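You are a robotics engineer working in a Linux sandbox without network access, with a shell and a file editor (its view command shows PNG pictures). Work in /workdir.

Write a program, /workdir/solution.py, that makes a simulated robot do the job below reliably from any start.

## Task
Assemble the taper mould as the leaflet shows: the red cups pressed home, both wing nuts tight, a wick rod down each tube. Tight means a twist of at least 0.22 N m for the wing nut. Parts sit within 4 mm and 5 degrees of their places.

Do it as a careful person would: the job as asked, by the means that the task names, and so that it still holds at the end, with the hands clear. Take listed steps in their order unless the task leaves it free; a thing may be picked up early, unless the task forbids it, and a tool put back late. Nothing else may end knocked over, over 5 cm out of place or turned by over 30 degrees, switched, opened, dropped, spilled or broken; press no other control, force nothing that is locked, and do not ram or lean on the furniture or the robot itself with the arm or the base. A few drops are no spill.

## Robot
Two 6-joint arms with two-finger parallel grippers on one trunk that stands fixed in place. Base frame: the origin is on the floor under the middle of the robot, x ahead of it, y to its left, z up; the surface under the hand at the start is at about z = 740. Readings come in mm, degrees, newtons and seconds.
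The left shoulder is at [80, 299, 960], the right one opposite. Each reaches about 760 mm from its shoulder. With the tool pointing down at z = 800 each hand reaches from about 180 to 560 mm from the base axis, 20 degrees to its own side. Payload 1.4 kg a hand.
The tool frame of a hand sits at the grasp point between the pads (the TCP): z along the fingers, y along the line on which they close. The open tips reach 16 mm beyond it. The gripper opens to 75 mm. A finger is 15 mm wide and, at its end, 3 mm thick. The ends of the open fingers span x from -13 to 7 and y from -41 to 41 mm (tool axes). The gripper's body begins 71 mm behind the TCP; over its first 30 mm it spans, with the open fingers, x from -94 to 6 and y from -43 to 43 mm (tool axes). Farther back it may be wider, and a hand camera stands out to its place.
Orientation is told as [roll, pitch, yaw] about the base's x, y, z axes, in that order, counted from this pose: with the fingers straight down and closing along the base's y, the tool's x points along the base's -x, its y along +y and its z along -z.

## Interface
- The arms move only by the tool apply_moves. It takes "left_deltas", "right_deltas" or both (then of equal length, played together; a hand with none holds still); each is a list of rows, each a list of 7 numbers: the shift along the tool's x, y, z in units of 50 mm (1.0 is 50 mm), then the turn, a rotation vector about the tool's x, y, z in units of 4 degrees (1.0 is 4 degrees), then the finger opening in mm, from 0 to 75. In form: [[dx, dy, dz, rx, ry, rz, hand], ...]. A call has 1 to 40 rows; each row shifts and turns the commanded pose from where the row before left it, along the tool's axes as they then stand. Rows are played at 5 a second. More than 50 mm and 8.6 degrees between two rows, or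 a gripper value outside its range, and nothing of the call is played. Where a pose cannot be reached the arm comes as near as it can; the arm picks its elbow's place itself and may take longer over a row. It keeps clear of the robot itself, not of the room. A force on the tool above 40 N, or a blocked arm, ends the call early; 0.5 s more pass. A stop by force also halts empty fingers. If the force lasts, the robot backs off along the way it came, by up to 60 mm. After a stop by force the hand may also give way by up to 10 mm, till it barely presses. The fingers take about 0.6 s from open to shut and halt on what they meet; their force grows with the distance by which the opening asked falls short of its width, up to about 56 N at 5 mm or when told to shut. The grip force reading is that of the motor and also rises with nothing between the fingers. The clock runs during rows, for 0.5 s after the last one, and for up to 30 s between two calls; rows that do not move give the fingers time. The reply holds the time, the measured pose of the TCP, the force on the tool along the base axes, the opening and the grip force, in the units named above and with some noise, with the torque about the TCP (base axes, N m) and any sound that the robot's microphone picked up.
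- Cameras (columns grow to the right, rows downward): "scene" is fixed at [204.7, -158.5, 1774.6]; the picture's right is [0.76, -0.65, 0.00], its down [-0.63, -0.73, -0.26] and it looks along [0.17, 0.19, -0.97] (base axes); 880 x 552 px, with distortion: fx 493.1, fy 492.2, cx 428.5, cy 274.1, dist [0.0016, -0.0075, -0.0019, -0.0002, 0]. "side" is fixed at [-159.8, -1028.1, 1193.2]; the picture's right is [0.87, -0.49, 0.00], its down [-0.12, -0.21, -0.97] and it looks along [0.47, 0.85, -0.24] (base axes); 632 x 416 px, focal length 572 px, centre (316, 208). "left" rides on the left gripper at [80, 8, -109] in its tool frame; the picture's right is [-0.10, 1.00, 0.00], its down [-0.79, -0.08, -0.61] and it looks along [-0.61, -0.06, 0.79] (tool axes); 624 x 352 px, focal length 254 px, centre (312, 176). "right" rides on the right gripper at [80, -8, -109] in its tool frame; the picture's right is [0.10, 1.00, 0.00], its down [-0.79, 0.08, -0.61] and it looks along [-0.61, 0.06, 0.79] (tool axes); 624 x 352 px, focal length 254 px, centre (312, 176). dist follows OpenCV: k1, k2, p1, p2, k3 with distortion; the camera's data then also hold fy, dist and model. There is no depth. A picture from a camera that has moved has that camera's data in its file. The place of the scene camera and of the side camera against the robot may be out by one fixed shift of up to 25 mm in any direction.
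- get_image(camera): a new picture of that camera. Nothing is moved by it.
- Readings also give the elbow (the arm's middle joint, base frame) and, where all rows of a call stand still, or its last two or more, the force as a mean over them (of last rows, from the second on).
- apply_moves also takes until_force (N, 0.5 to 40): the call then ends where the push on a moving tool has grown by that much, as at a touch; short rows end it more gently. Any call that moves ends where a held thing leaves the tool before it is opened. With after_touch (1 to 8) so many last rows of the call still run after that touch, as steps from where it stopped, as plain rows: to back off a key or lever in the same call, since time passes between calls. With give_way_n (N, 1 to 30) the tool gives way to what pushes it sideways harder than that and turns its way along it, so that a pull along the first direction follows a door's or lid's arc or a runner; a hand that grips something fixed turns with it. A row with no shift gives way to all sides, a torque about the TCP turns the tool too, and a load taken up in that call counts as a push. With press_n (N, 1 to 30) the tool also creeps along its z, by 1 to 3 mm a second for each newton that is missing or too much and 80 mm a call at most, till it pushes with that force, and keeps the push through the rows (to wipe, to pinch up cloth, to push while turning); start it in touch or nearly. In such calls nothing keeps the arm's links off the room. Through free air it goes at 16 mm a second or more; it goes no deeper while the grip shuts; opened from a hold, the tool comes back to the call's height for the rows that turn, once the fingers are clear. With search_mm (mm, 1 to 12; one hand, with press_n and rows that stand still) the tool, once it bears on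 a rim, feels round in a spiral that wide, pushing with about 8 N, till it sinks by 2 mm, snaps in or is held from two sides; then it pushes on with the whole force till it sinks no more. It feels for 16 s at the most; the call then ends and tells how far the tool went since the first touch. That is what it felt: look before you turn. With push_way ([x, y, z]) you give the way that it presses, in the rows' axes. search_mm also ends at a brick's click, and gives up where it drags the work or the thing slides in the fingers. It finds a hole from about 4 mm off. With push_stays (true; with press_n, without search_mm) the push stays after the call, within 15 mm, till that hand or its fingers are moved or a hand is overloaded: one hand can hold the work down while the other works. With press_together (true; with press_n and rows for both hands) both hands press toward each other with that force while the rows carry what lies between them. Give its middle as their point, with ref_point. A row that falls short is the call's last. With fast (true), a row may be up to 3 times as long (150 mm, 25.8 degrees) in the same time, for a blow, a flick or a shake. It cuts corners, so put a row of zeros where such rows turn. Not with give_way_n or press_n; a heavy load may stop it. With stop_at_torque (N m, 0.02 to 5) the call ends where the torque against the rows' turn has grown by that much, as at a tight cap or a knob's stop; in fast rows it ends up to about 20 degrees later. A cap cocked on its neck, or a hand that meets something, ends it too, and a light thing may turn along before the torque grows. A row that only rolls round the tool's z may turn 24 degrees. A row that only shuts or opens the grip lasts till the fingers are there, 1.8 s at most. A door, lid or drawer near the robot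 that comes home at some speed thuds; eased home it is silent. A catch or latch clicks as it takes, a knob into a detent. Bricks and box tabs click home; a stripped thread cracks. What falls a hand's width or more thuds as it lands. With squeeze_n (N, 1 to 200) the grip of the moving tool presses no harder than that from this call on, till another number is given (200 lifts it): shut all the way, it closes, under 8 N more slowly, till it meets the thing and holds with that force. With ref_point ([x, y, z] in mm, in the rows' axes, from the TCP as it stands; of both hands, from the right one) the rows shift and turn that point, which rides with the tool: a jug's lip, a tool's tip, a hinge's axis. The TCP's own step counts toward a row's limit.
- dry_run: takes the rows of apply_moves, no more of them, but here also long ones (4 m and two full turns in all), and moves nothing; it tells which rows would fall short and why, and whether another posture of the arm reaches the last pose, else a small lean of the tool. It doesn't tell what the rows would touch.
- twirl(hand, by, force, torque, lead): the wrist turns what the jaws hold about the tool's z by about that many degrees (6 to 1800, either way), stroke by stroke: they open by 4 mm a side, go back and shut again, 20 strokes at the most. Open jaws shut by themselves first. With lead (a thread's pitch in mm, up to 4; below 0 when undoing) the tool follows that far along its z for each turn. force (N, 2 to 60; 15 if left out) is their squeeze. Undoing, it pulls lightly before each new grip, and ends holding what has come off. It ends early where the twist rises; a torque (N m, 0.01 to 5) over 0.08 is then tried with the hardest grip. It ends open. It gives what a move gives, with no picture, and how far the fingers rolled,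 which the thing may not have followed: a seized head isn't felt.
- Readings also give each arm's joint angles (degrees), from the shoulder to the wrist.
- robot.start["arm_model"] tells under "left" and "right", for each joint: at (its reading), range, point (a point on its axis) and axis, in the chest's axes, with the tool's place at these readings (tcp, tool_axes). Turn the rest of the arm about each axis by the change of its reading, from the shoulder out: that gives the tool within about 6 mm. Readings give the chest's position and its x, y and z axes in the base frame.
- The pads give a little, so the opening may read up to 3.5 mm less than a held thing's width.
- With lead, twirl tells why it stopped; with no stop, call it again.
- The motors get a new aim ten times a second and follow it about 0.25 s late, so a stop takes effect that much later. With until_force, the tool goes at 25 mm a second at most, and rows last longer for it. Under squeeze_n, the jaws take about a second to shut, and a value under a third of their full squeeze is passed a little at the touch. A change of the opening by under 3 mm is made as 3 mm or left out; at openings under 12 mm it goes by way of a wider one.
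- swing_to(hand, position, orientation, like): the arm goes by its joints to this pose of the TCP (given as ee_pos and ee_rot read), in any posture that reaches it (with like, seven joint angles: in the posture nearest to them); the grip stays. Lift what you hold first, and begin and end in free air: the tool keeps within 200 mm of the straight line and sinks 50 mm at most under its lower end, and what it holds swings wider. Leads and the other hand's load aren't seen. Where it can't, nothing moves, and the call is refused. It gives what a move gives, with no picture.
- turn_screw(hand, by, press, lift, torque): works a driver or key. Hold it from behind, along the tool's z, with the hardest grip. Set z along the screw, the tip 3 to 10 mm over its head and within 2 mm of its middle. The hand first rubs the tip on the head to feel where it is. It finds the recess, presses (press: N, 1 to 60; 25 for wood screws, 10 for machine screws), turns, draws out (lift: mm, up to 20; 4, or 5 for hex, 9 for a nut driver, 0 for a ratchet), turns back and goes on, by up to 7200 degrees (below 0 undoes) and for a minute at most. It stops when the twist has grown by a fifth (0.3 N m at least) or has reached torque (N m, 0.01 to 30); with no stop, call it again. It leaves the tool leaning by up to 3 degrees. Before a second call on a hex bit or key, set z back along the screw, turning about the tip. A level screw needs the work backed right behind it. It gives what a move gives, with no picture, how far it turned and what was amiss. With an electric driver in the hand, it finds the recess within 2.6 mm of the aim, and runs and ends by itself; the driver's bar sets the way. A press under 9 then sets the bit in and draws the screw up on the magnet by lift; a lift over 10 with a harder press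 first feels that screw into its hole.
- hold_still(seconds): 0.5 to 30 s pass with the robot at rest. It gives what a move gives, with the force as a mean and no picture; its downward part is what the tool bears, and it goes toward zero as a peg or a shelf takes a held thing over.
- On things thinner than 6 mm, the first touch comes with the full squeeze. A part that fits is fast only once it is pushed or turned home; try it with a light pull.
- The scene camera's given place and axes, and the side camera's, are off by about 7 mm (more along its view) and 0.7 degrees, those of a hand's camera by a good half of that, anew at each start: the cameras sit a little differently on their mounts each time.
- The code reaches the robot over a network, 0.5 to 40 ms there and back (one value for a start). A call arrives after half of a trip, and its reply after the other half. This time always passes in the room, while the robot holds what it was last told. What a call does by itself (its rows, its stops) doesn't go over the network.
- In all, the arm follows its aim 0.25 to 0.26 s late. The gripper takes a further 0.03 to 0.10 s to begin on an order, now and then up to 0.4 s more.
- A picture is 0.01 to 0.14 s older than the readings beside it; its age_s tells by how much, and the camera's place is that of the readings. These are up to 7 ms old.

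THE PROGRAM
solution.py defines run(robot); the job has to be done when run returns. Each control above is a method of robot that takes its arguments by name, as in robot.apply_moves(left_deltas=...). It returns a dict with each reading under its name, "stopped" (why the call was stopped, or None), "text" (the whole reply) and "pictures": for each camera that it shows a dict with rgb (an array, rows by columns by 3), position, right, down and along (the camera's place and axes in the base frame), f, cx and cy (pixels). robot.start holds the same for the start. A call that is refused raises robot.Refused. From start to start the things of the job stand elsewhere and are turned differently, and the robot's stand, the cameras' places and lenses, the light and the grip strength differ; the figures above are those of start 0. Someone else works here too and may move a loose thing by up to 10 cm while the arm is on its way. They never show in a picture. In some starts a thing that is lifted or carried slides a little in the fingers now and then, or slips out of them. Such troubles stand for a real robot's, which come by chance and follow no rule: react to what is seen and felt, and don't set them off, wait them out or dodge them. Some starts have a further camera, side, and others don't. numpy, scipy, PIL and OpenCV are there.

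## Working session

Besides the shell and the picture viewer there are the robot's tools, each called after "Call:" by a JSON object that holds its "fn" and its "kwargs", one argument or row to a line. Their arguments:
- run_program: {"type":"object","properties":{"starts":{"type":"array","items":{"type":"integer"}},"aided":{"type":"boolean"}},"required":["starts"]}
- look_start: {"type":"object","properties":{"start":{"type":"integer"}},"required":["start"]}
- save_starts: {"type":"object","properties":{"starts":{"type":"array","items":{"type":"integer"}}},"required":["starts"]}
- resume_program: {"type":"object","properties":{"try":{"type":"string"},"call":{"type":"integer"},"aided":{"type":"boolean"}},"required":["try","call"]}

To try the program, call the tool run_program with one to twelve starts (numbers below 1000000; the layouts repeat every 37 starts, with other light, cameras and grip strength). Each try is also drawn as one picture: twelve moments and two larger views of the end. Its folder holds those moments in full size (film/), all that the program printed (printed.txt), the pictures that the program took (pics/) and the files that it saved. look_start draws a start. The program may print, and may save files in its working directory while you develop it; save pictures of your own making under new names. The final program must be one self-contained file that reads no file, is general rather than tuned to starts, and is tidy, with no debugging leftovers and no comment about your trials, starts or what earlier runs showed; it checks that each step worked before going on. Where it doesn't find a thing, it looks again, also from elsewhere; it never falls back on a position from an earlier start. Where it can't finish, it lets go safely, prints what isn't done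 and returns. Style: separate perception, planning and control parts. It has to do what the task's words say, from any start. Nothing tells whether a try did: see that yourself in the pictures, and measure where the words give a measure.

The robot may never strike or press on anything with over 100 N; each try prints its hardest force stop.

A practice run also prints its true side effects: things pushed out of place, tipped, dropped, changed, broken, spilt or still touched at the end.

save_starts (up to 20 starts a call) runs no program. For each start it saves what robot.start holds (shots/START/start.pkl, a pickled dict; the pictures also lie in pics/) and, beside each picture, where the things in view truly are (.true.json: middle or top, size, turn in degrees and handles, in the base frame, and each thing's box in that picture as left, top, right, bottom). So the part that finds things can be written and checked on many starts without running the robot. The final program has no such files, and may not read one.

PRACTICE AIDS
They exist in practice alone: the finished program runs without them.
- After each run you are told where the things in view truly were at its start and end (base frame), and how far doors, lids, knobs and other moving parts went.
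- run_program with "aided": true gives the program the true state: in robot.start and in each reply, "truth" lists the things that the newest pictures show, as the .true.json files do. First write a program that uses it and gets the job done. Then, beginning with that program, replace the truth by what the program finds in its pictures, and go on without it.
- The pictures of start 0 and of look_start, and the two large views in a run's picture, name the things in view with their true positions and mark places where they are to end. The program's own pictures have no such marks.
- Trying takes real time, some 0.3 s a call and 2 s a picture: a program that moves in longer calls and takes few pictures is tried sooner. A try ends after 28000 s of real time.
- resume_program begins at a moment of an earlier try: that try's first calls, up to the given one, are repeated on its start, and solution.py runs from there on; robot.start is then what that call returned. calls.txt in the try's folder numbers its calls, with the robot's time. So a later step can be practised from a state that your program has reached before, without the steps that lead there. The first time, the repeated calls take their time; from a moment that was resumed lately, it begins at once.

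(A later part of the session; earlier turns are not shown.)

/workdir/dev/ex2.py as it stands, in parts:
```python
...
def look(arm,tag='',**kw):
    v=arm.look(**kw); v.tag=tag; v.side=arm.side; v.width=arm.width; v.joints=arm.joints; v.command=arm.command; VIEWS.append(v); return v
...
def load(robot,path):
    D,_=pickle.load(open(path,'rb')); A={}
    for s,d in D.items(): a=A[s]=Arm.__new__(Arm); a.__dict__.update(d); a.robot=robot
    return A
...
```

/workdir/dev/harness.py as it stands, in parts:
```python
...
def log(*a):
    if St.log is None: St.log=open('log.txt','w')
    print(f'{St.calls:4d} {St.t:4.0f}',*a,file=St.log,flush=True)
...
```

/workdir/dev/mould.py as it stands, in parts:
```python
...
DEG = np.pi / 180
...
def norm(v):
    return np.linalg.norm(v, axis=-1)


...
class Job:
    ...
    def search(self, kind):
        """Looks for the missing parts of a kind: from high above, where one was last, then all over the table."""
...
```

```bash
cd /workdir/dev/src; cat o_nuts.py p_job.py; cat ../harness.py
```

```text
# ======================================================================================================
# Control: tightening a wing nut
# ======================================================================================================

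SEATING_TORQUE, FINAL_TORQUE = 0.15, 0.48  # N m; the final one is as read, with the wrist's own friction
MOST_STROKES = 22


class NutTurner:
    """Runs a nut down its stud in half turns, and tightens it."""

    def __init__(self, hand, nut, plan):
        self.hand, self.arm, self.nut, self.plan = hand, hand.arm, nut, plan

    @property
    def roll(self):
        return self.plan.roll(self.arm.tool)

    def joints(self, rolls, lift):
        return self.arm.model.solve(self.plan.tools(pos(self.nut.frame) + lift * EZ, rolls))[0]

    def sweep(self, roll, lift, **options):
        rolls = np.linspace(self.roll, roll, int(abs(roll - self.roll) / (5 * DEG)) + 2)[1:]
        return self.arm.follow(self.joints(rolls, lift), 34, **options)

    def note_turn(self, angle):
        x, y, height = pos(self.nut.frame)
        height = max(height + THREAD_PITCH * angle / (2 * np.pi), THREAD_END)
        self.nut.frame = pose(about(EZ, angle) @ rot(self.nut.frame), (x, y, height))

    def wrench(self):
        """Turns on in small steps with the hardest grip. Tells whether the nut became tight."""
        check(self.arm.rest(opening=0, squeeze_n=200))
        for roll in np.arange(self.roll, -SWEEP - 12 * DEG, -4 * DEG)[1:]:
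            check(self.arm.play([self.joints(roll, -1.0) + self.arm.bias] * 3))
            if self.arm.moment[2] > FINAL_TORQUE:
                return True
        return False

    def stroke(self, squeeze):
        """Grips the nut, turns it as far as the wrist goes and lets go. Tells whether it is tight."""
        arm = self.arm
        check(arm.rest(opening=0, squeeze_n=squeeze))
        if arm.width < 10:
            arm.rest(opening=WING_ROOM)
            raise Interrupted("the fingers missed the nut on its stud")
        start, by_wings = self.roll, arm.width > 30
        tight = bool(self.sweep(-SWEEP + 5 * DEG, -1.5, stop_at_torque=SEATING_TORQUE)) and not by_wings and self.wrench()
        self.note_turn(self.roll - start + (arm.width > 30) * np.pi / 2)
        check(arm.rest(opening=WING_ROOM))
        return tight

    def run(self):
        arm, nut, plan = self.arm, self.nut, self.plan
        self.hand.hover(plan.tools(pos(nut.frame), plan.first_roll(nut)), 25.0, WING_ROOM)
        self.hand.workspace.confirm(nut, self.hand.observe())
        if abs(plan.first_roll(nut) - self.roll) > 10 * DEG:
            check(self.sweep(plan.first_roll(nut), 25.0))
        tool = plan.tools(pos(nut.frame), plan.first_roll(nut))
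        arm.settle(shifted(tool, 16 * EZ), FINGERTIPS, tolerance=1.0, tries=2)
        arm.sink(shifted(tool, -1 * EZ), FINGERTIPS, step=3.0)
        for count in range(MOST_STROKES):
            if self.stroke(12 if count < 2 else 25):
                break
            check(self.sweep(plan.first_roll(nut), 0.5))
        else:
            raise Interrupted("the nut doesn't get tight")
        self.hand.rise(30)
        nut.frame[2, 3] = THREAD_END
        self.hand.workspace.confirm(nut, self.hand.observe())
        nut.fast = nut.frame[2, 3] < THREAD_END + 3
# ======================================================================================================
# The job
# ======================================================================================================

# Where each hand looks first, for the left one: the TCP's place, then the tool's tilt and roll in degrees.
SURVEY = (((-60, 260, 960), 0, 0), ((-20, 300, 960), 0, -90), ((-20, 300, 950), 5, 80), ((-40, 60, 950), 10, 0),
          ((-20, 60, 940), 15, -60), ((-60, 0, 930), 25, 50), ((-40, 150, 920), 0, 10))
SEARCH_POINTS = np.stack(grid([-160, 0, 170], [-370, -185, 0, 185, 370], [MAT_TOP]), 1)
CLOSE_LOOKS = [175, 220, 290]


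class Job:
    def __init__(self, robot, board):
        self.robot, self.board, self.random = robot, board, np.random.default_rng(0)
        self.workspace = Workspace(self.board, self.random)
        arms = {side: Arm(robot, side, self.board, self.random) for side in SIDES}
        self.planner = Planner(self.workspace, {side: arm.model for side, arm in arms.items()})
        self.hands = {side: Hand(arm, self.workspace, self.planner) for side, arm in arms.items()}
        self.unsurveyed = list(SIDES)

    def hand(self, side):
        """The hand of a side, with the other one out of its way."""
        for other in self.hands.values():
            if other.arm.side != side:
                other.park()
        return self.hands[side]

    def overview(self):
        for hand in self.hands.values():
            hand.park()
        view = View(self.robot.get_image(camera="scene")["pictures"]["scene"], invert(self.board))
        for hand in self.hands.values():
            arm = hand.arm
            view.hide(link_pieces(arm.model.shoulder(), chain(arm.joints)[0]), 4)
            view.hide([carry(arm.tool, piece) for piece in hand_pieces(arm.width) + camera_pieces(arm.model.seat())], 4)
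        view.camera = fit_camera([view], board_edges, view.camera, spread(20, 1.5), (10, 6, 3, 3)).frame
        if self.workspace.prepare(view, "scene"):
            self.workspace.take_in(view)

    def survey(self, side):
        hand, mirror = self.hand(side), SIDES[side]
        model = hand.arm.model
        for place, tilt, roll in SURVEY:
            place = np.array(place) * (1, mirror, 1)
            x, y, _ = place - pos(model.shoulder())
            rotation = about(EZ, np.arctan2(y, x)) @ about(EY, -tilt * DEG) @ about(EZ, mirror * roll * DEG)
            hand.travel(raised(model.solve(pose(rotation @ FINGERS_DOWN, place))[0], np.array(0.0)), WIDE_OPEN)
            hand.observe()

    def inspect(self, point, poorness, distances, but=None):
        side, joints = self.planner.viewpoint(point, poorness, self.workspace.screens(but), distances)
        if side is not None:
            hand = self.hand(side)
            hand.travel(joints, WIDE_OPEN)
            hand.observe()

    def search(self, kind):
        """Looks for the missing parts of a kind: from high above, where one was last, then all over the table."""
        last = self.workspace.lost.pop(kind, MAT_TOP * EZ) * (1, 1, 0) + MAT_TOP * EZ
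        self.overview()
        for point in [last, *SEARCH_POINTS[np.argsort(norm(SEARCH_POINTS - last))]]:
            if not self.workspace.missing(kind):
                return
            way = unit(EZ + 0.3 * heading(self.random.uniform(0, 2 * np.pi)))
            self.inspect(point, lambda ways: 12 * (1 - ways @ way), [270, 330])
        self.workspace.lost.pop(kind, None)

    def fetch(self, kind):
        """Takes the part of a kind that is easiest to go on with."""
        for other in KINDS:
            due = other in self.workspace.lost or (other is kind and not self.workspace.loose(kind))
            if due and self.workspace.missing(other):
                self.search(other)
        parts, free = self.workspace.loose(kind), self.workspace.free_places(kind)
        if not free or any(part.slack for part in self.workspace.parts):
            return
        if kind is ROD:
            parts += [rod for place, rod in self.workspace.mounted(ROD).items() if place < free[-1]]
        if not parts:
            raise Interrupted(f"a {kind.name} is nowhere to be seen")
        for part in parts:
            self.workspace.sharpen(part)
        taking = self.planner.plan_taking(parts)
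        if not np.isfinite(taking.cost):
            part = parts[self.random.integers(len(parts))]
            way = unit(EZ + 0.7 * heading(self.random.uniform(0, 2 * np.pi)))
            self.inspect(part.middle, lambda ways: 6 * (1 - ways @ way), CLOSE_LOOKS, part)
            raise Interrupted(f"no way to take a {kind.name}")
        part = taking.part
        if kind is CUP and part.assurance < 0.5 and part.tilt > 20 * DEG:
            self.inspect(part.middle, lambda ways: 12 * (1 - abs(ways @ axis_of(part.frame))), CLOSE_LOOKS, part)
        else:
            self.hand(taking.side).take(taking)

    def put(self, hand):
        """Puts a held part into its place, or down for a new grip if it has to be or if this grip fails."""
        handicap = 4 * REGRIP_COST * max(hand.failures - (1 if hand.part.kind in (CUP, TUBE, NUT) else 3), 0)
        putting = self.planner.plan_putting(hand.arm.side, hand.part, hand.grip, handicap)
        if not np.isfinite(putting.cost):
            hand.put_down(self.planner.plan_riddance(hand.arm.side, hand.part, hand.grip, hand.arm.tool))
        elif putting.place is None:
            hand.put_down(putting)
        else:
            hand.insert(putting)

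    def press(self, cup):
        taking = self.planner.plan_pressing(self.workspace.mounted(TUBE).get(cup.place, cup))
        if not np.isfinite(taking.cost):
            raise Interrupted("no way to press the cup")
        self.hand(taking.side).press(taking, cup)

    def tighten(self, nut):
        turning = self.planner.plan_turning(nut)
        if not np.isfinite(turning.cost):
            raise Interrupted("no way to turn the nut")
        NutTurner(self.hand(turning.side), nut, turning).run()

    def step(self, kind):
        """Does the next thing for a kind of part."""
        holders = [hand for hand in self.hands.values() if hand.part]
        slack = [part for part in self.workspace.parts if part.slack]
        if self.unsurveyed:
            self.survey(self.unsurveyed[0])
            del self.unsurveyed[0]
        elif holders:
            self.put(holders[0])
        elif slack:
            (self.press if slack[0].kind is CUP else self.tighten)(slack[0])
        else:
            self.fetch(kind)

    def left(self, kind):
        """How many parts of a kind are still to do."""
        return kind.count - sum(not part.slack for part in self.workspace.mounted(kind).values())

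    def recover(self):
        for hand in self.hands.values():
            if not hand.parked:
                hand.recover()

    def mount(self, kind):
        """Mounts all parts of a kind, and gets clear after each mishap. Tells whether that was done."""
        steps, mishaps = 0, 0
        while self.left(kind) and steps < 20 + 10 * kind.count and mishaps < 8 + 2 * kind.count:
            steps += 1
            try:
                self.step(kind)
            except (Interrupted, self.robot.Refused) as mishap:
                print(f"Trying again: {mishap}.")
                mishaps += 1
                self.recover()
        return not self.left(kind)

    def begin(self):
        for hand in self.hands.values():
            hand.arm.anchor()
        self.overview()

    def end(self):
        """Leaves the hands empty and clear of the work."""
        for hand in sorted(self.hands.values(), key=lambda hand: hand.part is None):
            for _ in range(3):
                try:
                    if hand.part:
                        hand.put_down(self.planner.plan_riddance(hand.arm.side, hand.part, hand.grip, hand.arm.tool))
                    hand.park()
                except (Interrupted, self.robot.Refused):
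                    hand.recover()


def look_for_board(robot):
    for camera in ("scene", "scene", "left", "right"):
        board = find_board(robot.get_image(camera=camera)["pictures"][camera])
        if board is not None:
            return board
    return None


def run(robot):
    board = look_for_board(robot)
    if board is None:
        print("Nothing is done: the board with the mould is nowhere to be seen.")
        return
    job = Job(robot, board)
    try:
        job.begin()
        all(job.mount(kind) for kind in ORDER)
    finally:
        job.end()
    undone = [f"{job.left(kind)} x {kind.name}" for kind in ORDER if job.left(kind)]
    print("Not done: " + ", ".join(undone) if undone else "The mould is assembled.")
"""dev harness: logging, checkpoints, truth comparison"""
import gzip,sys,pickle,time,os,traceback,functools
sys.path.insert(0,'/workdir/dev')
import importlib.util,shutil
if not os.path.exists('mould.py') and os.getcwd()!='/workdir': shutil.copy('/workdir/dev/mould.py','mould_used.py')
import mould
from mould import *
cv2.setNumThreads(1)
np.set_printoptions(precision=1,suppress=True,linewidth=220)
NAME={'cup':CUP,'tube':TUBE,'nut':NUT,'rod':ROD,'plate':PLATE}
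KN={k.name:k for k in KINDS}
Kind.__reduce__=lambda self:(kind_named,(self.name,))
def kind_named(n): return KN[n]
class St: calls=0; t=0; truth=[]; base=None; log=None; rec=[]; nv=0; job=None
def log(*a):
    if St.log is None: St.log=open('log.txt','w')
    print(f'{St.calls:4d} {St.t:4.0f}',*a,file=St.log,flush=True)
class Spy:
    def __init__(s,r): s.r=r; s.start=r.start; s.Refused=r.Refused; s.note(r.start)
    def note(s,rep):
        St.t=rep.get('t',St.t) or St.t
        T=rep.get('truth')
        if T is not None and St.base is not None:
            T=T['things'] if isinstance(T,dict) else T
            St.truth=[(next((k for n,k in NAME.items() if n in t['name']),None),np.array(t['centre'])-St.base,t['yaw'],t['tilt']) for t in T]
    def __getattr__(s,n):
        if n=='r': raise AttributeError
        f=getattr(s.r,n)
        def g(**k):
            rep=f(**k); St.calls+=1; s.note(rep)
            snd=[l for l in rep['text'].split('\n') if l.startswith('heard')]
            if snd or rep.get('stopped'): log('   !!',rep.get('stopped') or '',*snd)
            return rep
        return g
    def __reduce__(s): return (int,(0,))
def centre(kind,frame): V=kind.vertices; return carry(frame,(V.min(0)+V.max(0))/2)
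def vs_truth(kind,frame):
    c=centre(kind,frame); L=[t for t in St.truth if t[0] is kind]
    s=f'{kind.name.split()[-1]} {c} tilt {angle_between(axis_of(frame),EZ)/DEG:.0f}'
    if L:
        t=min(L,key=lambda t:norm(t[1]-c))
        if norm(t[1]-c)<40: s+=f' err {c-t[1]} ttilt {t[3]} tyaw {t[2]:.0f}'
    return s
def state(a):
    return f'tcp {pos(a.tool)} sl {slant(a.tool)/DEG:.0f} F {a.force} M {(a.moment*100).round().astype(int)} w {a.width} g {a.grip_force:.0f}'
def safe(f,*a,**k):
    try: f(*a,**k)
    except Exception as e: log('LOGERR',repr(e))
def wrap(cls,name,after=None,before=None):
    if not hasattr(cls,name): return
    f=getattr(cls,name)
    @functools.wraps(f)
    def g(self,*a,**k):
        if before: safe(before,self,*a,**k)
        t0=time.process_time(); r=f(self,*a,**k); St.cpu=time.process_time()-t0
        if after: safe(after,self,r,*a,**k)
        return r
    setattr(cls,name,g)
def held(h): return ' held '+vs_truth(h.part.kind,h.arm.tool@invert(h.grip)) if h.part else ''
def after_observe(h,v,*a,**k):
    if v is None: log('  LOOK FAILED'); return
    f=getattr(v,'fit',None); s=f'  look{St.nv} {h.arm.side[0]} '+(f'{f.found}/{f.sought} s{f.surprise:.0f} m{pos(v.camera@invert(h.arm.model.seat()))-pos(h.arm.tool)}' if f else '')+f' cpu{St.cpu:.1f}'
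    if h.part and hasattr(v,'held'): s+=f' hf {v.held.found}/{v.held.sought} s{v.held.surprise:.0f} d{difference(v.held.frame,invert(h.grip))/[1,1,1,DEG,DEG,DEG]}'+held(h)
    log(s+' n='+''.join(str(len(h.workspace.loose(k))) for k in(CUP,TUBE,PLATE,NUT,ROD)))
    os.makedirs('views',exist_ok=True)
    w=copy.copy(v); w.likenesses={}; w.rgb=cv2.imencode('.png',v.rgb)[1]; w.free=cv2.imencode('.png',v.free)[1]
    w.side,w.width,w.seat,w.tool,w.truth=h.arm.side,h.arm.width,h.arm.model.seat(),h.arm.tool,St.truth
    w.hold=(h.part.kind,h.grip) if h.part else None; w.parts=[(p.kind,p.frame,p.place) for p in h.workspace.parts]
    pickle.dump(w,open(f'views/{St.nv:03d}.pkl','wb')); St.nv+=1
def load_view(path):
    w=pickle.load(open(path,'rb')); w.rgb=cv2.imdecode(w.rgb,1); w.free=cv2.imdecode(w.free,0); return w
def after_play(a,r,*x,**k): St.rec.append((St.calls,St.t,a.side,a.command,a.joints,a.bias,a.force,a.moment,a.width,a.tool))
def checkpoint(job,*a,**k):
    if not St.ck: return
    os.makedirs('ck',exist_ok=True)
    for h in job.hands.values(): h.arm.reply={k:v for k,v in h.arm.reply.items() if k!='pictures'}
    with gzip.open(f'ck/{St.calls}.pkl','wb',compresslevel=1) as f: f.write(pickle.dumps((job,St.calls,St.base)))
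    log('checkpoint',St.calls)
St.ck=True
View.__getstate__=lambda v:{**v.__dict__,'likenesses':{}}
def load_ck(path):
    b=open(path,'rb').read(); job,c,base=pickle.loads(gzip.decompress(b) if b[:2]==b'\x1f\x8b' else b); W=job.workspace
    if not hasattr(job.planner,'used_rests'):
        job.planner.used_rests=[]
        for h in job.hands.values(): h.place=None; h.failures=0; h.arm.sounds=''
        for p in W.parts: p.fast=p.__dict__.get('tight',False) or (p.kind is CUP and p.place is not None)
    if not hasattr(W,'lost'): W.lost={}; W.held=next((h.part for h in job.hands.values() if h.part),None); job.unsurveyed=[]
    return job,c,base
def go(job,begin=False,kinds=ORDER):
    try:
        if begin: job.begin()
        done=all(job.mount(k) for k in kinds); job.end(); log('DONE' if done else 'NOT DONE'); print('done',done)
    except Exception as e:
        log(traceback.format_exc()); print(repr(e))
    inventory(job); finish()
def resume(robot,path):
    job,St.calls,St.base=load_ck(path); job.robot=Spy(robot)
    for h in job.hands.values(): h.arm.robot=job.robot
    return job
def finish(): pickle.dump(St.rec,open('rec.pkl','wb')); log('cpu',round(time.process_time()))
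def install():
    wrap(Hand,'observe',after_observe); wrap(Arm,'play',after_play)
    wrap(Arm,'settle',lambda a,r,g,p=(0,0,0),**k:log('  settled',carry(a.tool,p)-carry(g,p),state(a)))
    wrap(Arm,'sink',lambda a,r,g,p=(0,0,0),*x,**k:log('  sunk',carry(a.tool,p)-carry(g,p),state(a)))
    wrap(Hand,'grasp',lambda h,r,p:log(' took',state(h.arm)),lambda h,p:log('TAKE',p.side,vs_truth(p.part.kind,p.part.frame),f'cost {p.cost:.1f} slant {slant(p.tool)/DEG:.0f} open {p.opening:.0f}'))
    wrap(Planner,'revised',lambda P,r,p:log('  revised',vs_truth(p.part.kind,p.part.frame)))
    wrap(Planner,'plan_taking',lambda P,r,*a,**k:log(f'planned cpu{St.cpu:.1f} {r.cost:.1f}'))
    wrap(Planner,'plan_putting',lambda P,r,s,p,g,*a:log(f' PUT {r.place} cost {r.cost:.1f} cpu{St.cpu:.1f}',*( (pos(r.goal),f'slant {slant(r.goal@g)/DEG:.0f}') if r.goal is not None else ())))
    wrap(Hand,'press_home',lambda h,r,*a,**k:log('  pressed',state(h.arm)))
    wrap(Hand,'stir',lambda h,r,g,rad:log('  stirred',rad,f'{h.height_over(g):.1f}',state(h.arm)))
    wrap(Job,'inspect',lambda j,r,p,*a,**k:log(' inspected',p))
    wrap(Workspace,'_shown_in_place',lambda W,r,p,v:log(f'  confirm {p.kind.name} yaw {yaw_of(p.frame)/DEG:.0f} ev '+' '.join('%.2f'%x for x in r),vs_truth(p.kind,p.frame)) if p in W.parts or min(r)>.4 else None)
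    wrap(Arm,'push',lambda a,r,f,*x,**k:log('  pushed',f,state(a)))
    def conf(W,r,p,v):
        if hasattr(p,'check'):
            (sh,q),f=p.check; log(f'  confirm {p.kind.name} yaw {yaw_of(f.frame)/DEG:.0f} ev {sh:.2f} {q:.2f} fit {f.found}/{f.sought} d{difference(f.frame,p.frame)/[1,1,1,DEG,DEG,DEG]}',vs_truth(p.kind,p.frame))
    wrap(Workspace,'lose',None,lambda W,p:log('  LOSE',vs_truth(p.kind,p.frame)))
    wrap(Job,'search',lambda j,r,k:log(' searched',k.name,'missing',j.workspace.missing(k)),lambda j,k:log('SEARCH',k.name))
    wrap(Planner,'plan_turning',lambda P,r,n:log(f'TURN {r.side} lean {r.lean/DEG:.0f} cost {r.cost:.1f}'))
    wrap(NutTurner,'stroke',lambda t,r,s:log('  stroke',r,f'roll {t.roll/DEG:.0f} yaw {yaw_of(t.nut.frame)/DEG:.0f}',vs_truth(NUT,t.nut.frame),f'tcpz {pos(t.arm.tool)[2]:.1f}'))
    wrap(NutTurner,'wrench',lambda t,r:log('  wrenched',r,state(t.arm)),lambda t:log('  wrench',state(t.arm)))
    wrap(Job,'step',lambda j,r,k:checkpoint(j)); wrap(Job,'recover',lambda j,r:checkpoint(j))
    mould.print=lambda *a:log('INTERR' if 'again' in str(a[0]) else 'SAYS',*a)
    wrap(Hand,'let_go',lambda h,r,*a,**k:log('  let go',vs_truth(r.kind,r.frame),state(h.arm)))
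def spy(robot):
    T=robot.start.get('truth')
    if T is not None:
        T=T['things'] if isinstance(T,dict) else T
        c=[t for t in T if t['name']=='guide plate'][0]['centre']; St.base=np.array([c[0]-127,c[1],0.])
    return Spy(robot)
def inventory(job):
    for p in job.workspace.parts: log('   *',p.place,vs_truth(p.kind,p.frame))
```

```bash
cd /workdir; cat dev/ed.py dev/lg.sh dev/hv.py dev/t17.py dev/t40.py; ls runs | tail -14; python3 - <<'EOF'
import re,glob,collections,numpy as np
D=collections.defaultdict(list)
for f in glob.glob('/workdir/runs/025_*/log.txt'):
    for l in open(f):
        m=re.search(r'look(\d+) .* hf (\d+)/(\d+) .* held (\w+)',l)
        if m: D[m.group(4)].append((int(m.group(2))/max(int(m.group(3)),1),int(m.group(3)),f.split('/')[3][9:],int(m.group(1))))
for k,v in D.items():
    v.sort(); print(k,len(v),np.percentile([x[0] for x in v],[5,10,25,50,75]).round(2),[(round(a,2),n,s,i) for a,n,s,i in v[:22]])
EOF
```

```text
def sub(p,*pairs):
    p=p if '/' in p else '/workdir/dev/src/'+p.replace('.py','')+'.py'
    s=open(p).read()
    for a,b in zip(pairs[::2],pairs[1::2]):
        assert s.count(a)>=1,(p,a); s=s.replace(a,b,1)
    open(p,'w').write(s)
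def between(p,a,b,new):
    p=p if '/' in p else '/workdir/dev/src/'+p.replace('.py','')+'.py'
    s=open(p).read(); i=s.index(a); j=len(s) if b is None else s.index(b,i+1); open(p,'w').write(s[:i]+new+s[j:])
#!/bin/bash
# lg.sh run from to [pattern]
grep -E "${4:-sunk|pressed|settled|INTERR|!!|PUT|TAKE|let go|held|Error}" /workdir/runs/$1/log.txt | sed -E 's/cpu[0-9.]+ //; s/ M \[[^]]*\]//; s/ tyaw -?[0-9]+//; s/ n=[0-9]+//; s/ +/ /g; s/\[ /[/g' | awk -v a=$2 -v b=$3 '$1>=a && $1<=b' | cut -c1-${W:-165}
"""show held views: hv.py run n n n"""
from harness import *
def heldview(w,fit=True,scale=2):
    im=cv2.resize(w.rgb,None,fx=scale,fy=scale,interpolation=cv2.INTER_CUBIC)
    if w.hold:
        kind,grip=w.hold; c=copy.copy(w); c.camera=w.seat
        e=part_edges(c,kind,invert(grip)); e=e[~c.behind(e[:,0],bounds(finger_pieces(w.width)+HAND_BODY))]
        for a in ((c.project(e[:,0])+.5)*scale).astype(int): cv2.circle(im,tuple(a.tolist()),1,(0,255,255),-1)
    return im
def grid_sheet(ims,n,name='/workdir/tmp/a.png'):
    ims=list(ims)
    while len(ims)%n: ims.append(ims[0]*0)
    cv2.imwrite(name,np.vstack([np.hstack(ims[i:i+n]) for i in range(0,len(ims),n)])[...,::-1])
if __name__=='__main__':
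    ims=[]
    for a in sys.argv[1:]:
        if not a.isdigit(): run=a; continue
        w=load_view(f'/workdir/runs/{run}/views/{int(a):03d}.pkl'); im=heldview(w)[160:560,424:824].copy(); cv2.putText(im,a,(2,14),0,.5,(255,255,0)); ims.append(im)
    grid_sheet(ims,min(4,len(ims)))
"""planner on true layouts"""
from t14 import *
def true_parts(s,rng):
    P=[]
    for t in truth(s):
        k=kind_of(t); c=t['c']
        if k is None: continue
        if k is ROD: f=racked_rod(c[0])
        elif k is PLATE: f=resting_plate()
        elif k is NUT:
            R=about(EZ,t['yaw']*DEG)@about(EX,t['tilt']*DEG)
            if t['tilt'] in(95,153,154): R=R@about(EZ,22*DEG)
            f=lowered(k,pose(R,c-R@[0,0,5]))
        elif t['tilt']<5: f=pose(position=c)
        else:
            out=np.array([np.sign(c[0]),0,0.]) if abs(c[1])<385 and abs(c[0])>160 else EY
            if k is TUBE: f=pose(swing(EZ,out),c)
            else: f=pose(turn(np.cross(EZ,out)*t['tilt']*DEG),c)
        P.append(Part(k,f))
    return P
def world(s):
    rng=np.random.default_rng(0); v=SV[s][1]; W=Workspace(v.B,rng); W.prepare(prep(v),'scene'); W.parts=true_parts(s,rng)
    M={a:ArmModel(sh,pose(position=(80,0,-109))) for a,sh in zip(SIDES,v.arms)}
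    return W,Planner(W,M)
SV=pickle.load(open('/workdir/tmp/sv.pkl','rb'))
if __name__=='__main__':
  kinds=[k for k in(CUP,TUBE,PLATE,NUT,ROD)]; only=os.environ.get("K")
  for s in map(int,sys.argv[1:]):
    W,P=world(s); t0=time.time(); o=f'{s} {base_of(s)[:2].astype(int)}'
    for k in kinds:
        o+=" "+k.name.split()[-1][0].upper()+":"; n=0
        if only and o[-2] not in only:
            for p,i in zip(W.loose(k),W.free_places(k)): p.frame=PLACES[k][i]; p.place=i; p.fast=True
        while W.free_places(k) and n<14:
            n+=1; free=W.free_places(k); tk=P.plan_taking(W.loose(k)+[r for i,r in W.mounted(ROD).items() if k is ROD and i<free[-1]])
            if not np.isfinite(tk.cost):
                o+=' FAIL'+str([(p.middle[:2].astype(int).tolist(),round(p.tilt/DEG)) for p in W.loose(k)])
                for p,i in zip(W.loose(k),W.free_places(k)): p.frame=PLACES[k][i]; p.place=i; p.fast=True
                break
            tk.part.place=None; W.parts.remove(tk.part); pt=P.plan_putting(tk.side,tk.part,tk.grip); W.parts.append(tk.part)
            if not np.isfinite(pt.cost): o+=' NOPUT'; break
            o+=f" {tk.side[0]}{slant(tk.tool)/DEG:.0f}>{slant(pt.goal@tk.grip)/DEG:.0f}"
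            if k is PLATE: o+=f' sk{np.arcsin(abs(tk.tool[2,1]))/DEG:.0f} off{abs(pos(tk.tool@pose(position=(-4,0,1)))[1]):.0f}'
            if pt.place is None:
                o+='s'; f=pt.goal; P.used_rests.append(f)
                if k is PLATE: o+=str(pos(f)[:2].astype(int))+str(round(yaw_of(f)/DEG))
                if k in(NUT,CUP) and axis_of(f)[2]>.7: f=pose(swing(axis_of(f),EZ)@rot(f),pos(f))
                tk.part.frame=pt.goal if k is ROD and axis_of(f)[2]>.7 else lowered(k,levelled(k,f))
                if tk.part.tilt>.1: o+='L'
            else: tk.part.frame,tk.part.place,tk.part.fast=pt.goal,pt.place,True; P.used_rests=[]; o+=f'#{pt.place}' if k is ROD else ''
    print(o,f'{time.time()-t0:.0f}s',flush=True)
"""which constraint blocks the hard cases"""
from t17 import *
import mould as M, harness as H
def case(s,kind,xy):
    W,P=world(s)
    for k in ORDER[:ORDER.index(kind)]:
        for p,i in zip(W.loose(k),W.free_places(k)): p.frame=PLACES[k][i]; p.place=i; p.fast=True
    t=min(W.loose(kind),key=lambda p:norm(p.middle[:2]-xy))
    for p,i in zip([p for p in W.loose(kind) if p is not t],range(4)): p.frame=PLACES[kind][i]; p.place=i; p.fast=True
    return W,P,t
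def from_ck(run,kind):
    import glob
    f=max(glob.glob(f'/workdir/runs/{run}/ck/*.pkl'),key=lambda f:int(f.split('/')[-1][:-4])); j=H.load_ck(f)[0]
    return j.workspace,j.planner,j.workspace.loose(kind)
def cases():
    for s,k,xy in [(4,NUT,(46,-247)),(24,NUT,(89,-269)),(32,NUT,(121,-249)),(5,TUBE,(214,395)),(25,TUBE,(-191,185)),(33,TUBE,(219,254))]:
        W,P,t=case(s,k,xy); yield s,W,P,t
    for run,k in [('025_start124',TUBE),('025_start122',TUBE),('025_start113',ROD),('025_start145',ROD)]:
        W,P,L=from_ck(run,k)
        for t in L: W.sharpen(t); yield run[-3:],W,P,t
if __name__=='__main__':
  for s,W,P,t in cases():
    o=f'{s} {t.kind.name} {t.middle} ax {axis_of(t.frame)*10} leaf {W.leaflet[0].min(0)[:2] if W.leaflet else None} plat {W.platform[:,0].max():.0f}:'
    for name,ch in [('none',{}),('gap',dict(LEAST_GAP=0.5)),('room',dict(FINGER_ROOM=4)),('bend',dict(LEAST_BEND=10*DEG)),('all',dict(LEAST_GAP=0.5,FINGER_ROOM=4,LEAST_BEND=10*DEG))]:
        old={k:getattr(M,k) for k in ch}; M.__dict__.update(ch); o+=f' {name} {P.plan_taking([t]).cost:.0f}'; M.__dict__.update(old)
    L=W.leaflet; W.leaflet=[]; o+=f' noleaf {P.plan_taking([t]).cost:.0f}'; W.leaflet=L
    print(o,flush=True)
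024_start145
024_start146
025_start111
025_start112
025_start113
025_start114
025_start117
025_start118
025_start119
025_start122
025_start124
025_start127
025_start145
025_start146
cup 237 [0.24 0.28 0.36 0.48 0.63] [(0.06, 86, '111', 31), (0.09, 86, '111', 32), (0.11, 105, '124', 26), (0.12, 117, '145', 39), (0.17, 108, '146', 30), (0.19, 106, '118', 23), (0.21, 110, '114', 26), (0.21, 90, '118', 39), (0.22, 109, '112', 23), (0.22, 116, '117', 36), (0.24, 110, '114', 28), (0.24, 101, '117', 16), (0.24, 108, '118', 31), (0.24, 107, '113', 38), (0.25, 106, '124', 45), (0.25, 110, '114', 27), (0.26, 104, '124', 20), (0.26, 102, '122', 45), (0.27, 101, '111', 24), (0.27, 108, '117', 32), (0.27, 106, '127', 42), (0.27, 102, '113', 18)]
tube 226 [0.15 0.35 0.56 0.8  0.92] [(0.03, 64, '118', 65), (0.06, 64, '118', 66), (0.06, 64, '118', 68), (0.08, 64, '118', 67), (0.08, 64, '118', 69), (0.09, 64, '118', 70), (0.09, 64, '122', 56), (0.09, 64, '122', 71), (0.11, 64, '122', 57), (0.11, 64, '122', 58), (0.12, 64, '127', 73), (0.14, 64, '122', 55), (0.18, 120, '117', 74), (0.22, 64, '114', 96), (0.22, 64, '122', 54), (0.23, 116, '117', 66), (0.25, 64, '122', 53), (0.28, 112, '117', 70), (0.29, 113, '113', 77), (0.3, 113, '122', 67), (0.3, 119, '117', 77), (0.34, 120, '112', 71)]
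plate 49 [0.4  0.43 0.48 0.51 0.56] [(0.35, 105, '119', 91), (0.37, 102, '145', 84), (0.4, 133, '146', 87), (0.41, 114, '119', 90), (0.43, 132, '113', 85), (0.43, 115, '119', 89), (0.45, 130, '117', 85), (0.47, 141, '112', 85), (0.47, 115, '119', 88), (0.47, 135, '117', 83), (0.48, 130, '113', 84), (0.48, 148, '111', 90), (0.48, 135, '117', 82), (0.48, 135, '117', 84), (0.48, 147, '127', 85), (0.48, 97, '145', 83), (0.48, 130, '146', 86), (0.5, 111, '119', 87), (0.5, 139, '112', 84), (0.5, 131, '113', 83), (0.5, 129, '146', 84), (0.51, 140, '112', 82)]
nut 128 [0.63 0.65 0.83 0.92 0.96] [(0.39, 71, '114', 141), (0.42, 78, '117', 89), (0.44, 77, '127', 124), (0.47, 77, '112', 89), (0.61, 66, '113', 93), (0.62, 76, '127', 125), (0.62, 77, '112', 90), (0.63, 81, '111', 94), (0.64, 80, '117', 90), (0.64, 84, '113', 89), (0.65, 82, '127', 91), (0.65, 77, '146', 101), (0.65, 80, '145', 88), (0.65, 72, '114', 140), (0.65, 81, '111', 95), (0.66, 59, '145', 108), (0.67, 61, '114', 135), (0.69, 59, '145', 107), (0.73, 75, '111', 98), (0.74, 78, '146', 98), (0.75, 75, '114', 118), (0.75, 79, '145', 116)]
rod 147 [0.41 0.47 0.58 0.64 0.69] [(0.23, 30, '145', 165), (0.33, 30, '145', 161), (0.36, 28, '145', 143), (0.36, 36, '145', 171), (0.37, 27, '111', 139), (0.39, 36, '145', 170), (0.39, 36, '145', 172), (0.41, 32, '111', 131), (0.41, 32, '113', 133), (0.41, 29, '146', 141), (0.42, 33, '111', 128), (0.42, 33, '111', 129), (0.44, 45, '145', 201), (0.46, 28, '113', 139), (0.47, 30, '127', 148), (0.48, 23, '111', 153), (0.48, 27, '111', 154), (0.48, 31, '113', 136), (0.5, 30, '127', 170), (0.51, 35, '145', 225), (0.52, 31, '117', 153), (0.52, 29, '111', 145)]
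```

```bash
cd /workdir/dev; python3 hv.py 025_start118 64 65 66 025_start122 52 53 55 71 025_start127 73 025_start114 96 025_start117 74 025_start111 31 025_start145 165
```

```text
(no output)
```

View /workdir/tmp/a.png

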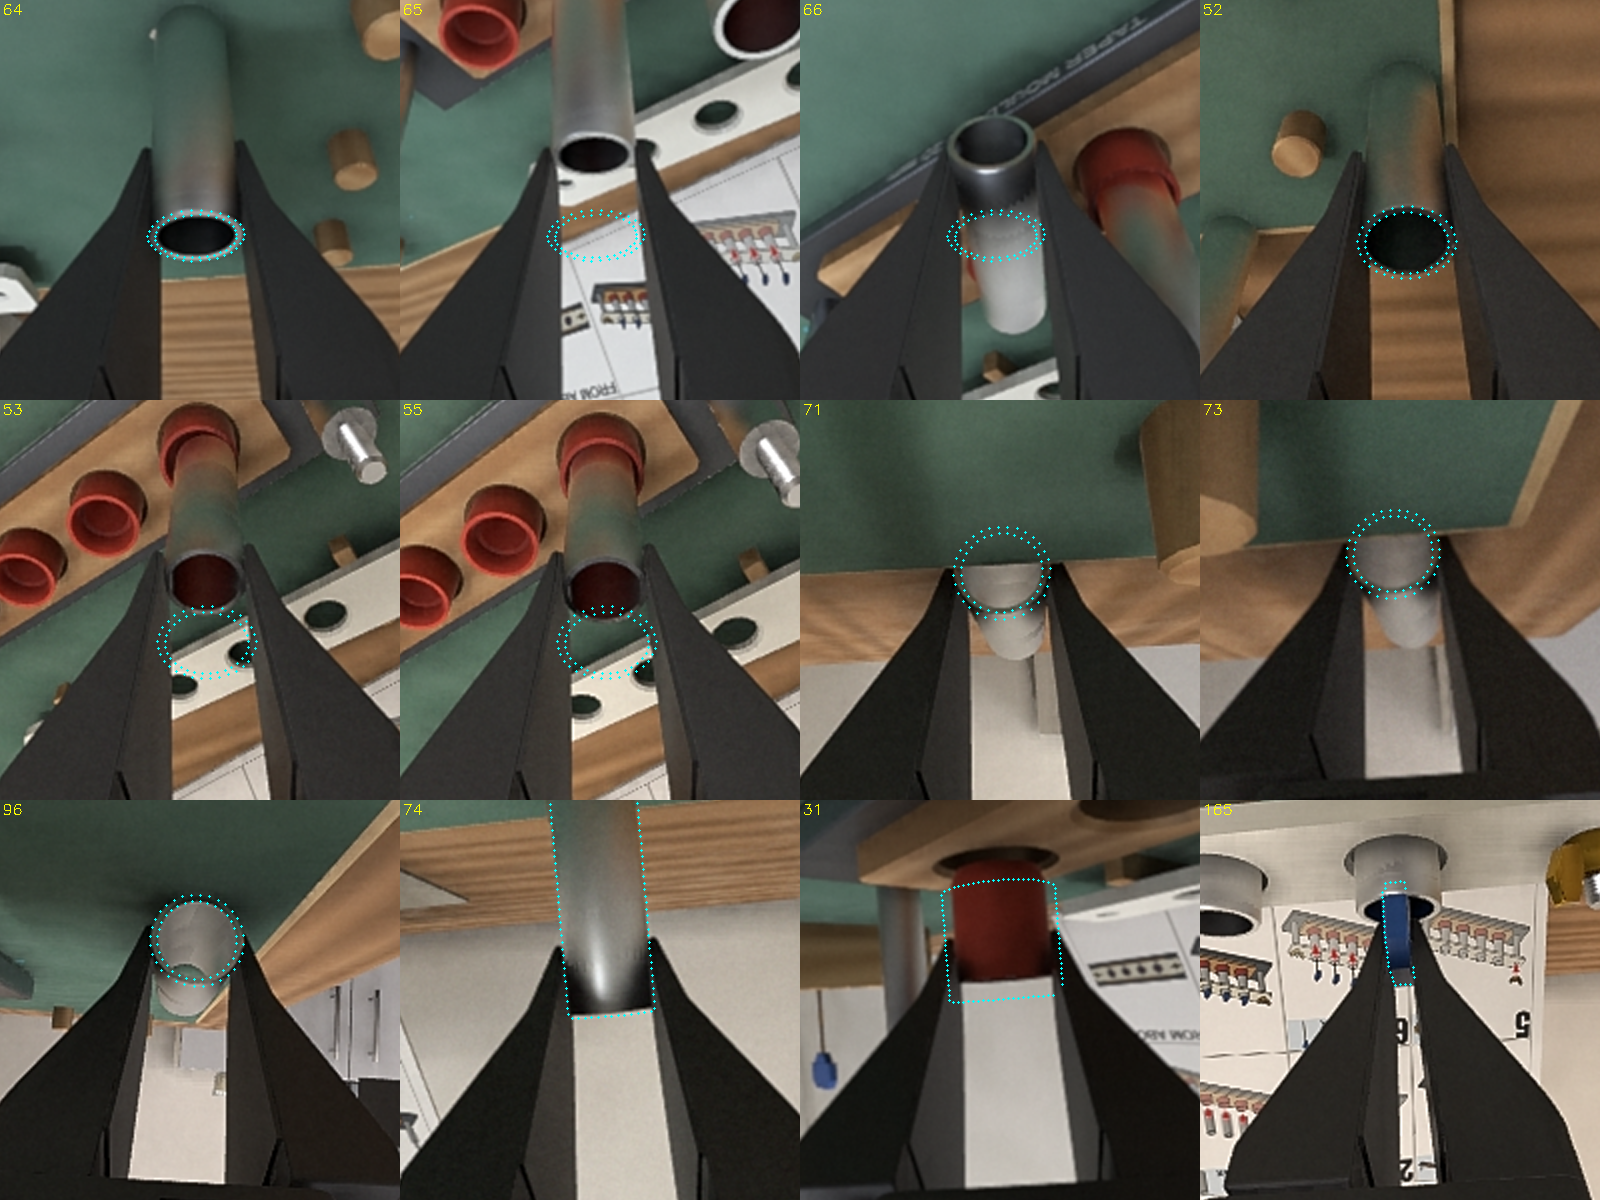

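```bash
cd /workdir/dev; OMP_NUM_THREADS=1 python3 - <<'EOF'
from harness import *
import glob,re
for f in sorted(glob.glob('/workdir/runs/025_*/rec.pkl')):
    R=pickle.load(open(f,'rb')); B=np.array([r[5] for r in R])/DEG
    L=[l for l in open(f.replace('rec.pkl','log.txt')) if 'settled' in l]
    M=np.array([norm(np.array(re.search(r'settled \[([^\]]*)\]',l).group(1).split(),float)*(1,1,.5)) for l in L])
    print(f.split('/')[3],'bias max',abs(B).max(0).round(2).tolist(),'miss pct',np.percentile(M,[50,90,99,100]))
EOF
W=200 ./lg.sh 025_start114 0 400 'pushed|pressed|INTERR|!!|PUT|TAKE|let go' | head -60
```

```text
025_start111 bias max [0.0, 0.43, 0.49, 0.4, 0.11, 0.56] miss pct [0.9 2.4 3.9 4.7]
025_start112 bias max [0.0, 0.51, 0.62, 0.34, 0.17, 0.08] miss pct [1.1 2.4 4.2 4.5]
025_start113 bias max [0.0, 0.35, 0.61, 0.57, 0.14, 0.59] miss pct [1.3 2.4 3.9 4.1]
025_start114 bias max [0.0, 0.46, 0.72, 0.31, 0.04, 0.15] miss pct [1.  2.5 4.  4.4]
025_start117 bias max [0.0, 1.01, 4.17, 2.83, 0.25, 0.32] miss pct [1.7 3.5 4.6 5.1]
025_start118 bias max [0.0, 62.37, 259.46, 373.5, 355.55, 316.15] miss pct [  1.2  21.6 396.4 497.7]
025_start119 bias max [0.0, 0.42, 0.11, 0.09, 0.18, 0.05] miss pct [1.4 2.6 3.3 3.7]
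025_start122 bias max [0.0, 0.22, 0.24, 0.28, 0.41, 0.32] miss pct [ 1.3  4.8 10.7 10.8]
025_start124 bias max [0.0, 0.56, 0.5, 0.25, 0.02, 0.07] miss pct [0.9 2.4 2.6 2.6]
025_start127 bias max [0.0, 0.35, 0.51, 0.4, 0.09, 1.03] miss pct [1.2 2.5 3.9 4. ]
025_start145 bias max [0.0, 0.1, 0.31, 0.24, 0.14, 0.03] miss pct [1.3 2.4 3.7 3.8]
025_start146 bias max [0.0, 0.17, 0.6, 0.26, 0.15, 0.65] miss pct [1.5 2.6 3.6 4.1]
 35 69 TAKE right cup [-106. -71.5 767.9] tilt 0 err [0. 0.5 -0.1] ttilt 0 cost 0.5 slant 8 open 48
 46 88 PUT 0 cost 0.1 [0. -78. 782.] slant 8
 60 111 pushed 22 tcp [-1.5 -80. 797.4] sl 8 F [-2.2 -0.9 0. ] w 30.9 g 40
 61 113 !! heard: snap
 61 113 pushed 28 tcp [-1. -78.8 795.7] sl 8 F [1. 1.6 -0.1] w 30.9 g 39
 61 113 pressed tcp [-1. -78.8 795.7] sl 8 F [1. 1.6 -0.1] w 30.9 g 39
 62 114 let go cup [0.3 -77.6 781.4] tilt 0 err [0.3 0.4 -0.6] ttilt 0 tcp [-1.8 -78.8 796. ] sl 8 F [-1.7 -0.9 -0.8] w 42.0 g 0
 65 122 TAKE left cup [-6.8 233.5 767.6] tilt 0 err [0.2 0.5 -0.4] ttilt 0 cost 0.9 slant 15 open 48
 69 128 INTERR Trying again: the part isn't where it was.
 71 131 TAKE left cup [-58.4 268.6 767.6] tilt 0 err [8.6 -5.4 -0.4] ttilt 0 cost 1.0 slant 15 open 48
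 83 147 PUT 3 cost 0.5 [0. 78. 782.] slant 16
 94 170 !! heard: snap
 94 170 pushed 22 tcp [-0.6 77.5 797.7] sl 16 F [1.3 0. -0.4] w 30.9 g 40
 94 170 pressed tcp [-0.6 77.5 797.7] sl 16 F [1.3 0. -0.4] w 30.9 g 40
 95 170 let go cup [-0.3 76.9 781.4] tilt 0 err [-0.3 -1.1 -0.6] ttilt 0 tcp [-0.5 77.8 797.6] sl 16 F [-1.1 0.1 -0.9] w 42.0 g 0
 97 172 TAKE left cup [104.2 178.8 767.4] tilt 0 err [1.2 -0.2 -0.6] ttilt 0 cost 2.3 slant 30 open 48
 107 188 PUT 1 cost 1.5 [0. -26. 782.] slant 30
 125 228 !! heard: snap
 125 228 pushed 22 tcp [-1.9 -21.6 800.9] sl 30 F [-1.6 1.6 -2.7] w 30.9 g 39
 125 228 pressed tcp [-1.9 -21.6 800.9] sl 30 F [-1.6 1.6 -2.7] w 30.9 g 39
 126 229 let go cup [1.6 -28. 779.8] tilt 1 err [1.6 -2. -2.2] ttilt 0 tcp [-1.8 -21.4 801.4] sl 30 F [-1. 0.2 -0.8] w 42.9 g 0
 128 231 TAKE left cup [19.6 406. 755.1] tilt 90 err [0.6 1. -0.9] ttilt 90 cost 7.3 slant 40 open 48
 139 252 PUT 2 cost 4.6 [0. 26. 782.] slant 53
 166 294 let go cup [-0.9 25.1 784.6] tilt 1 err [-0.9 -0.9 1.6] ttilt 0 tcp [-12.4 25.6 795.9] sl 53 F [-0.4 1.1 0.2] w 42.3 g 0
 169 302 TAKE right cup [0. 26. 782.] tilt 0 err [0. 0. -1.] ttilt 0 cost 2.8 slant 23 open 48
 178 323 pushed 22 tcp [-3. 24.6 793.5] sl 23 F [-2.1 0. -0.1] w 30.9 g 40
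 179 326 pushed 28 tcp [-2.4 24.3 793.4] sl 23 F [-1.2 -1.3 1.5] w 30.9 g 39
 180 328 pushed 33 tcp [-0.6 22. 793.6] sl 23 F [-0.1 -0.6 2.7] w 30.9 g 40
 181 330 !! stopped in row 7 (right hand): the arm was blocked (hand on something outside); the commanded pose is now the measured one
 181 330 INTERR Trying again: stopped in row 7 (right hand): the arm was blocked (hand on something outside); the commanded pose is now the measured one.
 184 333 PUT 2 cost 2.0 [0. 26. 782.] slant 23
 202 371 pushed 22 tcp [-2.8 24.8 793.2] sl 23 F [-0.5 -1.1 0.9] w 30.9 g 40
 203 374 pushed 28 tcp [-3. 25.3 793.1] sl 23 F [-1. -0.5 1.1] w 30.9 g 39
 204 376 pushed 33 tcp [-2.6 24.7 793.5] sl 23 F [-1.4 -0.9 1.3] w 30.9 g 40
 205 378 !! stopped in row 7 (right hand): the arm was blocked (hand on something outside); the commanded pose is now the measured one
 205 378 INTERR Trying again: stopped in row 7 (right hand): the arm was blocked (hand on something outside); the commanded pose is now the measured one.
 208 381 PUT None cost 9.7 [-120. -105. 768.] slant 23
 213 393 let go cup [-119.1 -103.9 766.9] tilt 0 err [-1.1 -0.9 -1.1] ttilt 0 tcp [-121.2 -105.7 778.6] sl 23 F [0.5 0.5 -0.4] w 42.0 g 0
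 214 394 TAKE right cup [-119.1 -103.9 768. ] tilt 0 err [-1.1 -0.9 0. ] ttilt 0 cost 1.4 slant 22 open 48
 224 409 PUT 2 cost 0.9 [0. 26. 782.] slant 23
 225 410 !! stopped in row 3 (right hand): the held thing left the tool; the commanded pose is now the measured one
 225 410 INTERR Trying again: stopped in row 3 (right hand): the held thing left the tool; the commanded pose is now the measured one.
 230 418 TAKE right cup [-113.7 -106.4 768. ] tilt 0 err [-0.7 -0.4 -0. ] ttilt 0 cost 1.4 slant 22 open 48
 240 436 PUT 2 cost 0.8 [0. 26. 782.] slant 23
 258 476 !! heard: snap
 258 476 pushed 22 tcp [-2.1 23.9 794.2] sl 23 F [-1.4 -1.4 -1.1] w 30.9 g 40
 258 476 pressed tcp [-2.1 23.9 794.2] sl 23 F [-1.4 -1.4 -1.1] w 30.9 g 40
 259 477 let go cup [1.1 27.2 781.3] tilt 1 err [1.1 1.2 -0.7] ttilt 0 tcp [-1.8 23.3 794.6] sl 23 F [-0.1 0.2 -0.7] w 42.0 g 0
 261 478 TAKE right tube [-123.8 58.1 793.9] tilt 0 err [0.2 0.1 -0.1] ttilt 0 cost 0.5 slant 15 open 40
 272 497 PUT 0 cost 0.2 [0. -78. 826.] slant 15
 290 546 pushed 7.5 tcp [-1.7 -79.3 862.1] sl 15 F [-1.5 0.8 -0.2] w 22.8 g 25
 293 559 pushed 11.25 tcp [-1.9 -79.8 862. ] sl 16 F [-1.4 0.8 1. ] w 22.8 g 25
 296 572 pushed 15.0 tcp [-2.7 -81.3 861.4] sl 15 F [0.8 0.6 0.9] w 22.8 g 25
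 296 572 INTERR Trying again: the tube doesn't go in.
 298 575 !! heard: pop
 298 575 PUT 0 cost 0.2 [0. -78. 826.] slant 15
 319 626 pushed 22 tcp [-4.8 -80. 852.9] sl 15 F [1.2 -0.2 2.3] w 22.5 g 41
 320 628 !! heard: snap
 320 628 pushed 28 tcp [-2.8 -79.3 850.7] sl 15 F [-2.8 -1.6 1. ] w 22.5 g 41
 320 628 pressed tcp [-2.8 -79.3 850.7] sl 15 F [-2.8 -1.6 1. ] w 22.5 g 41
```

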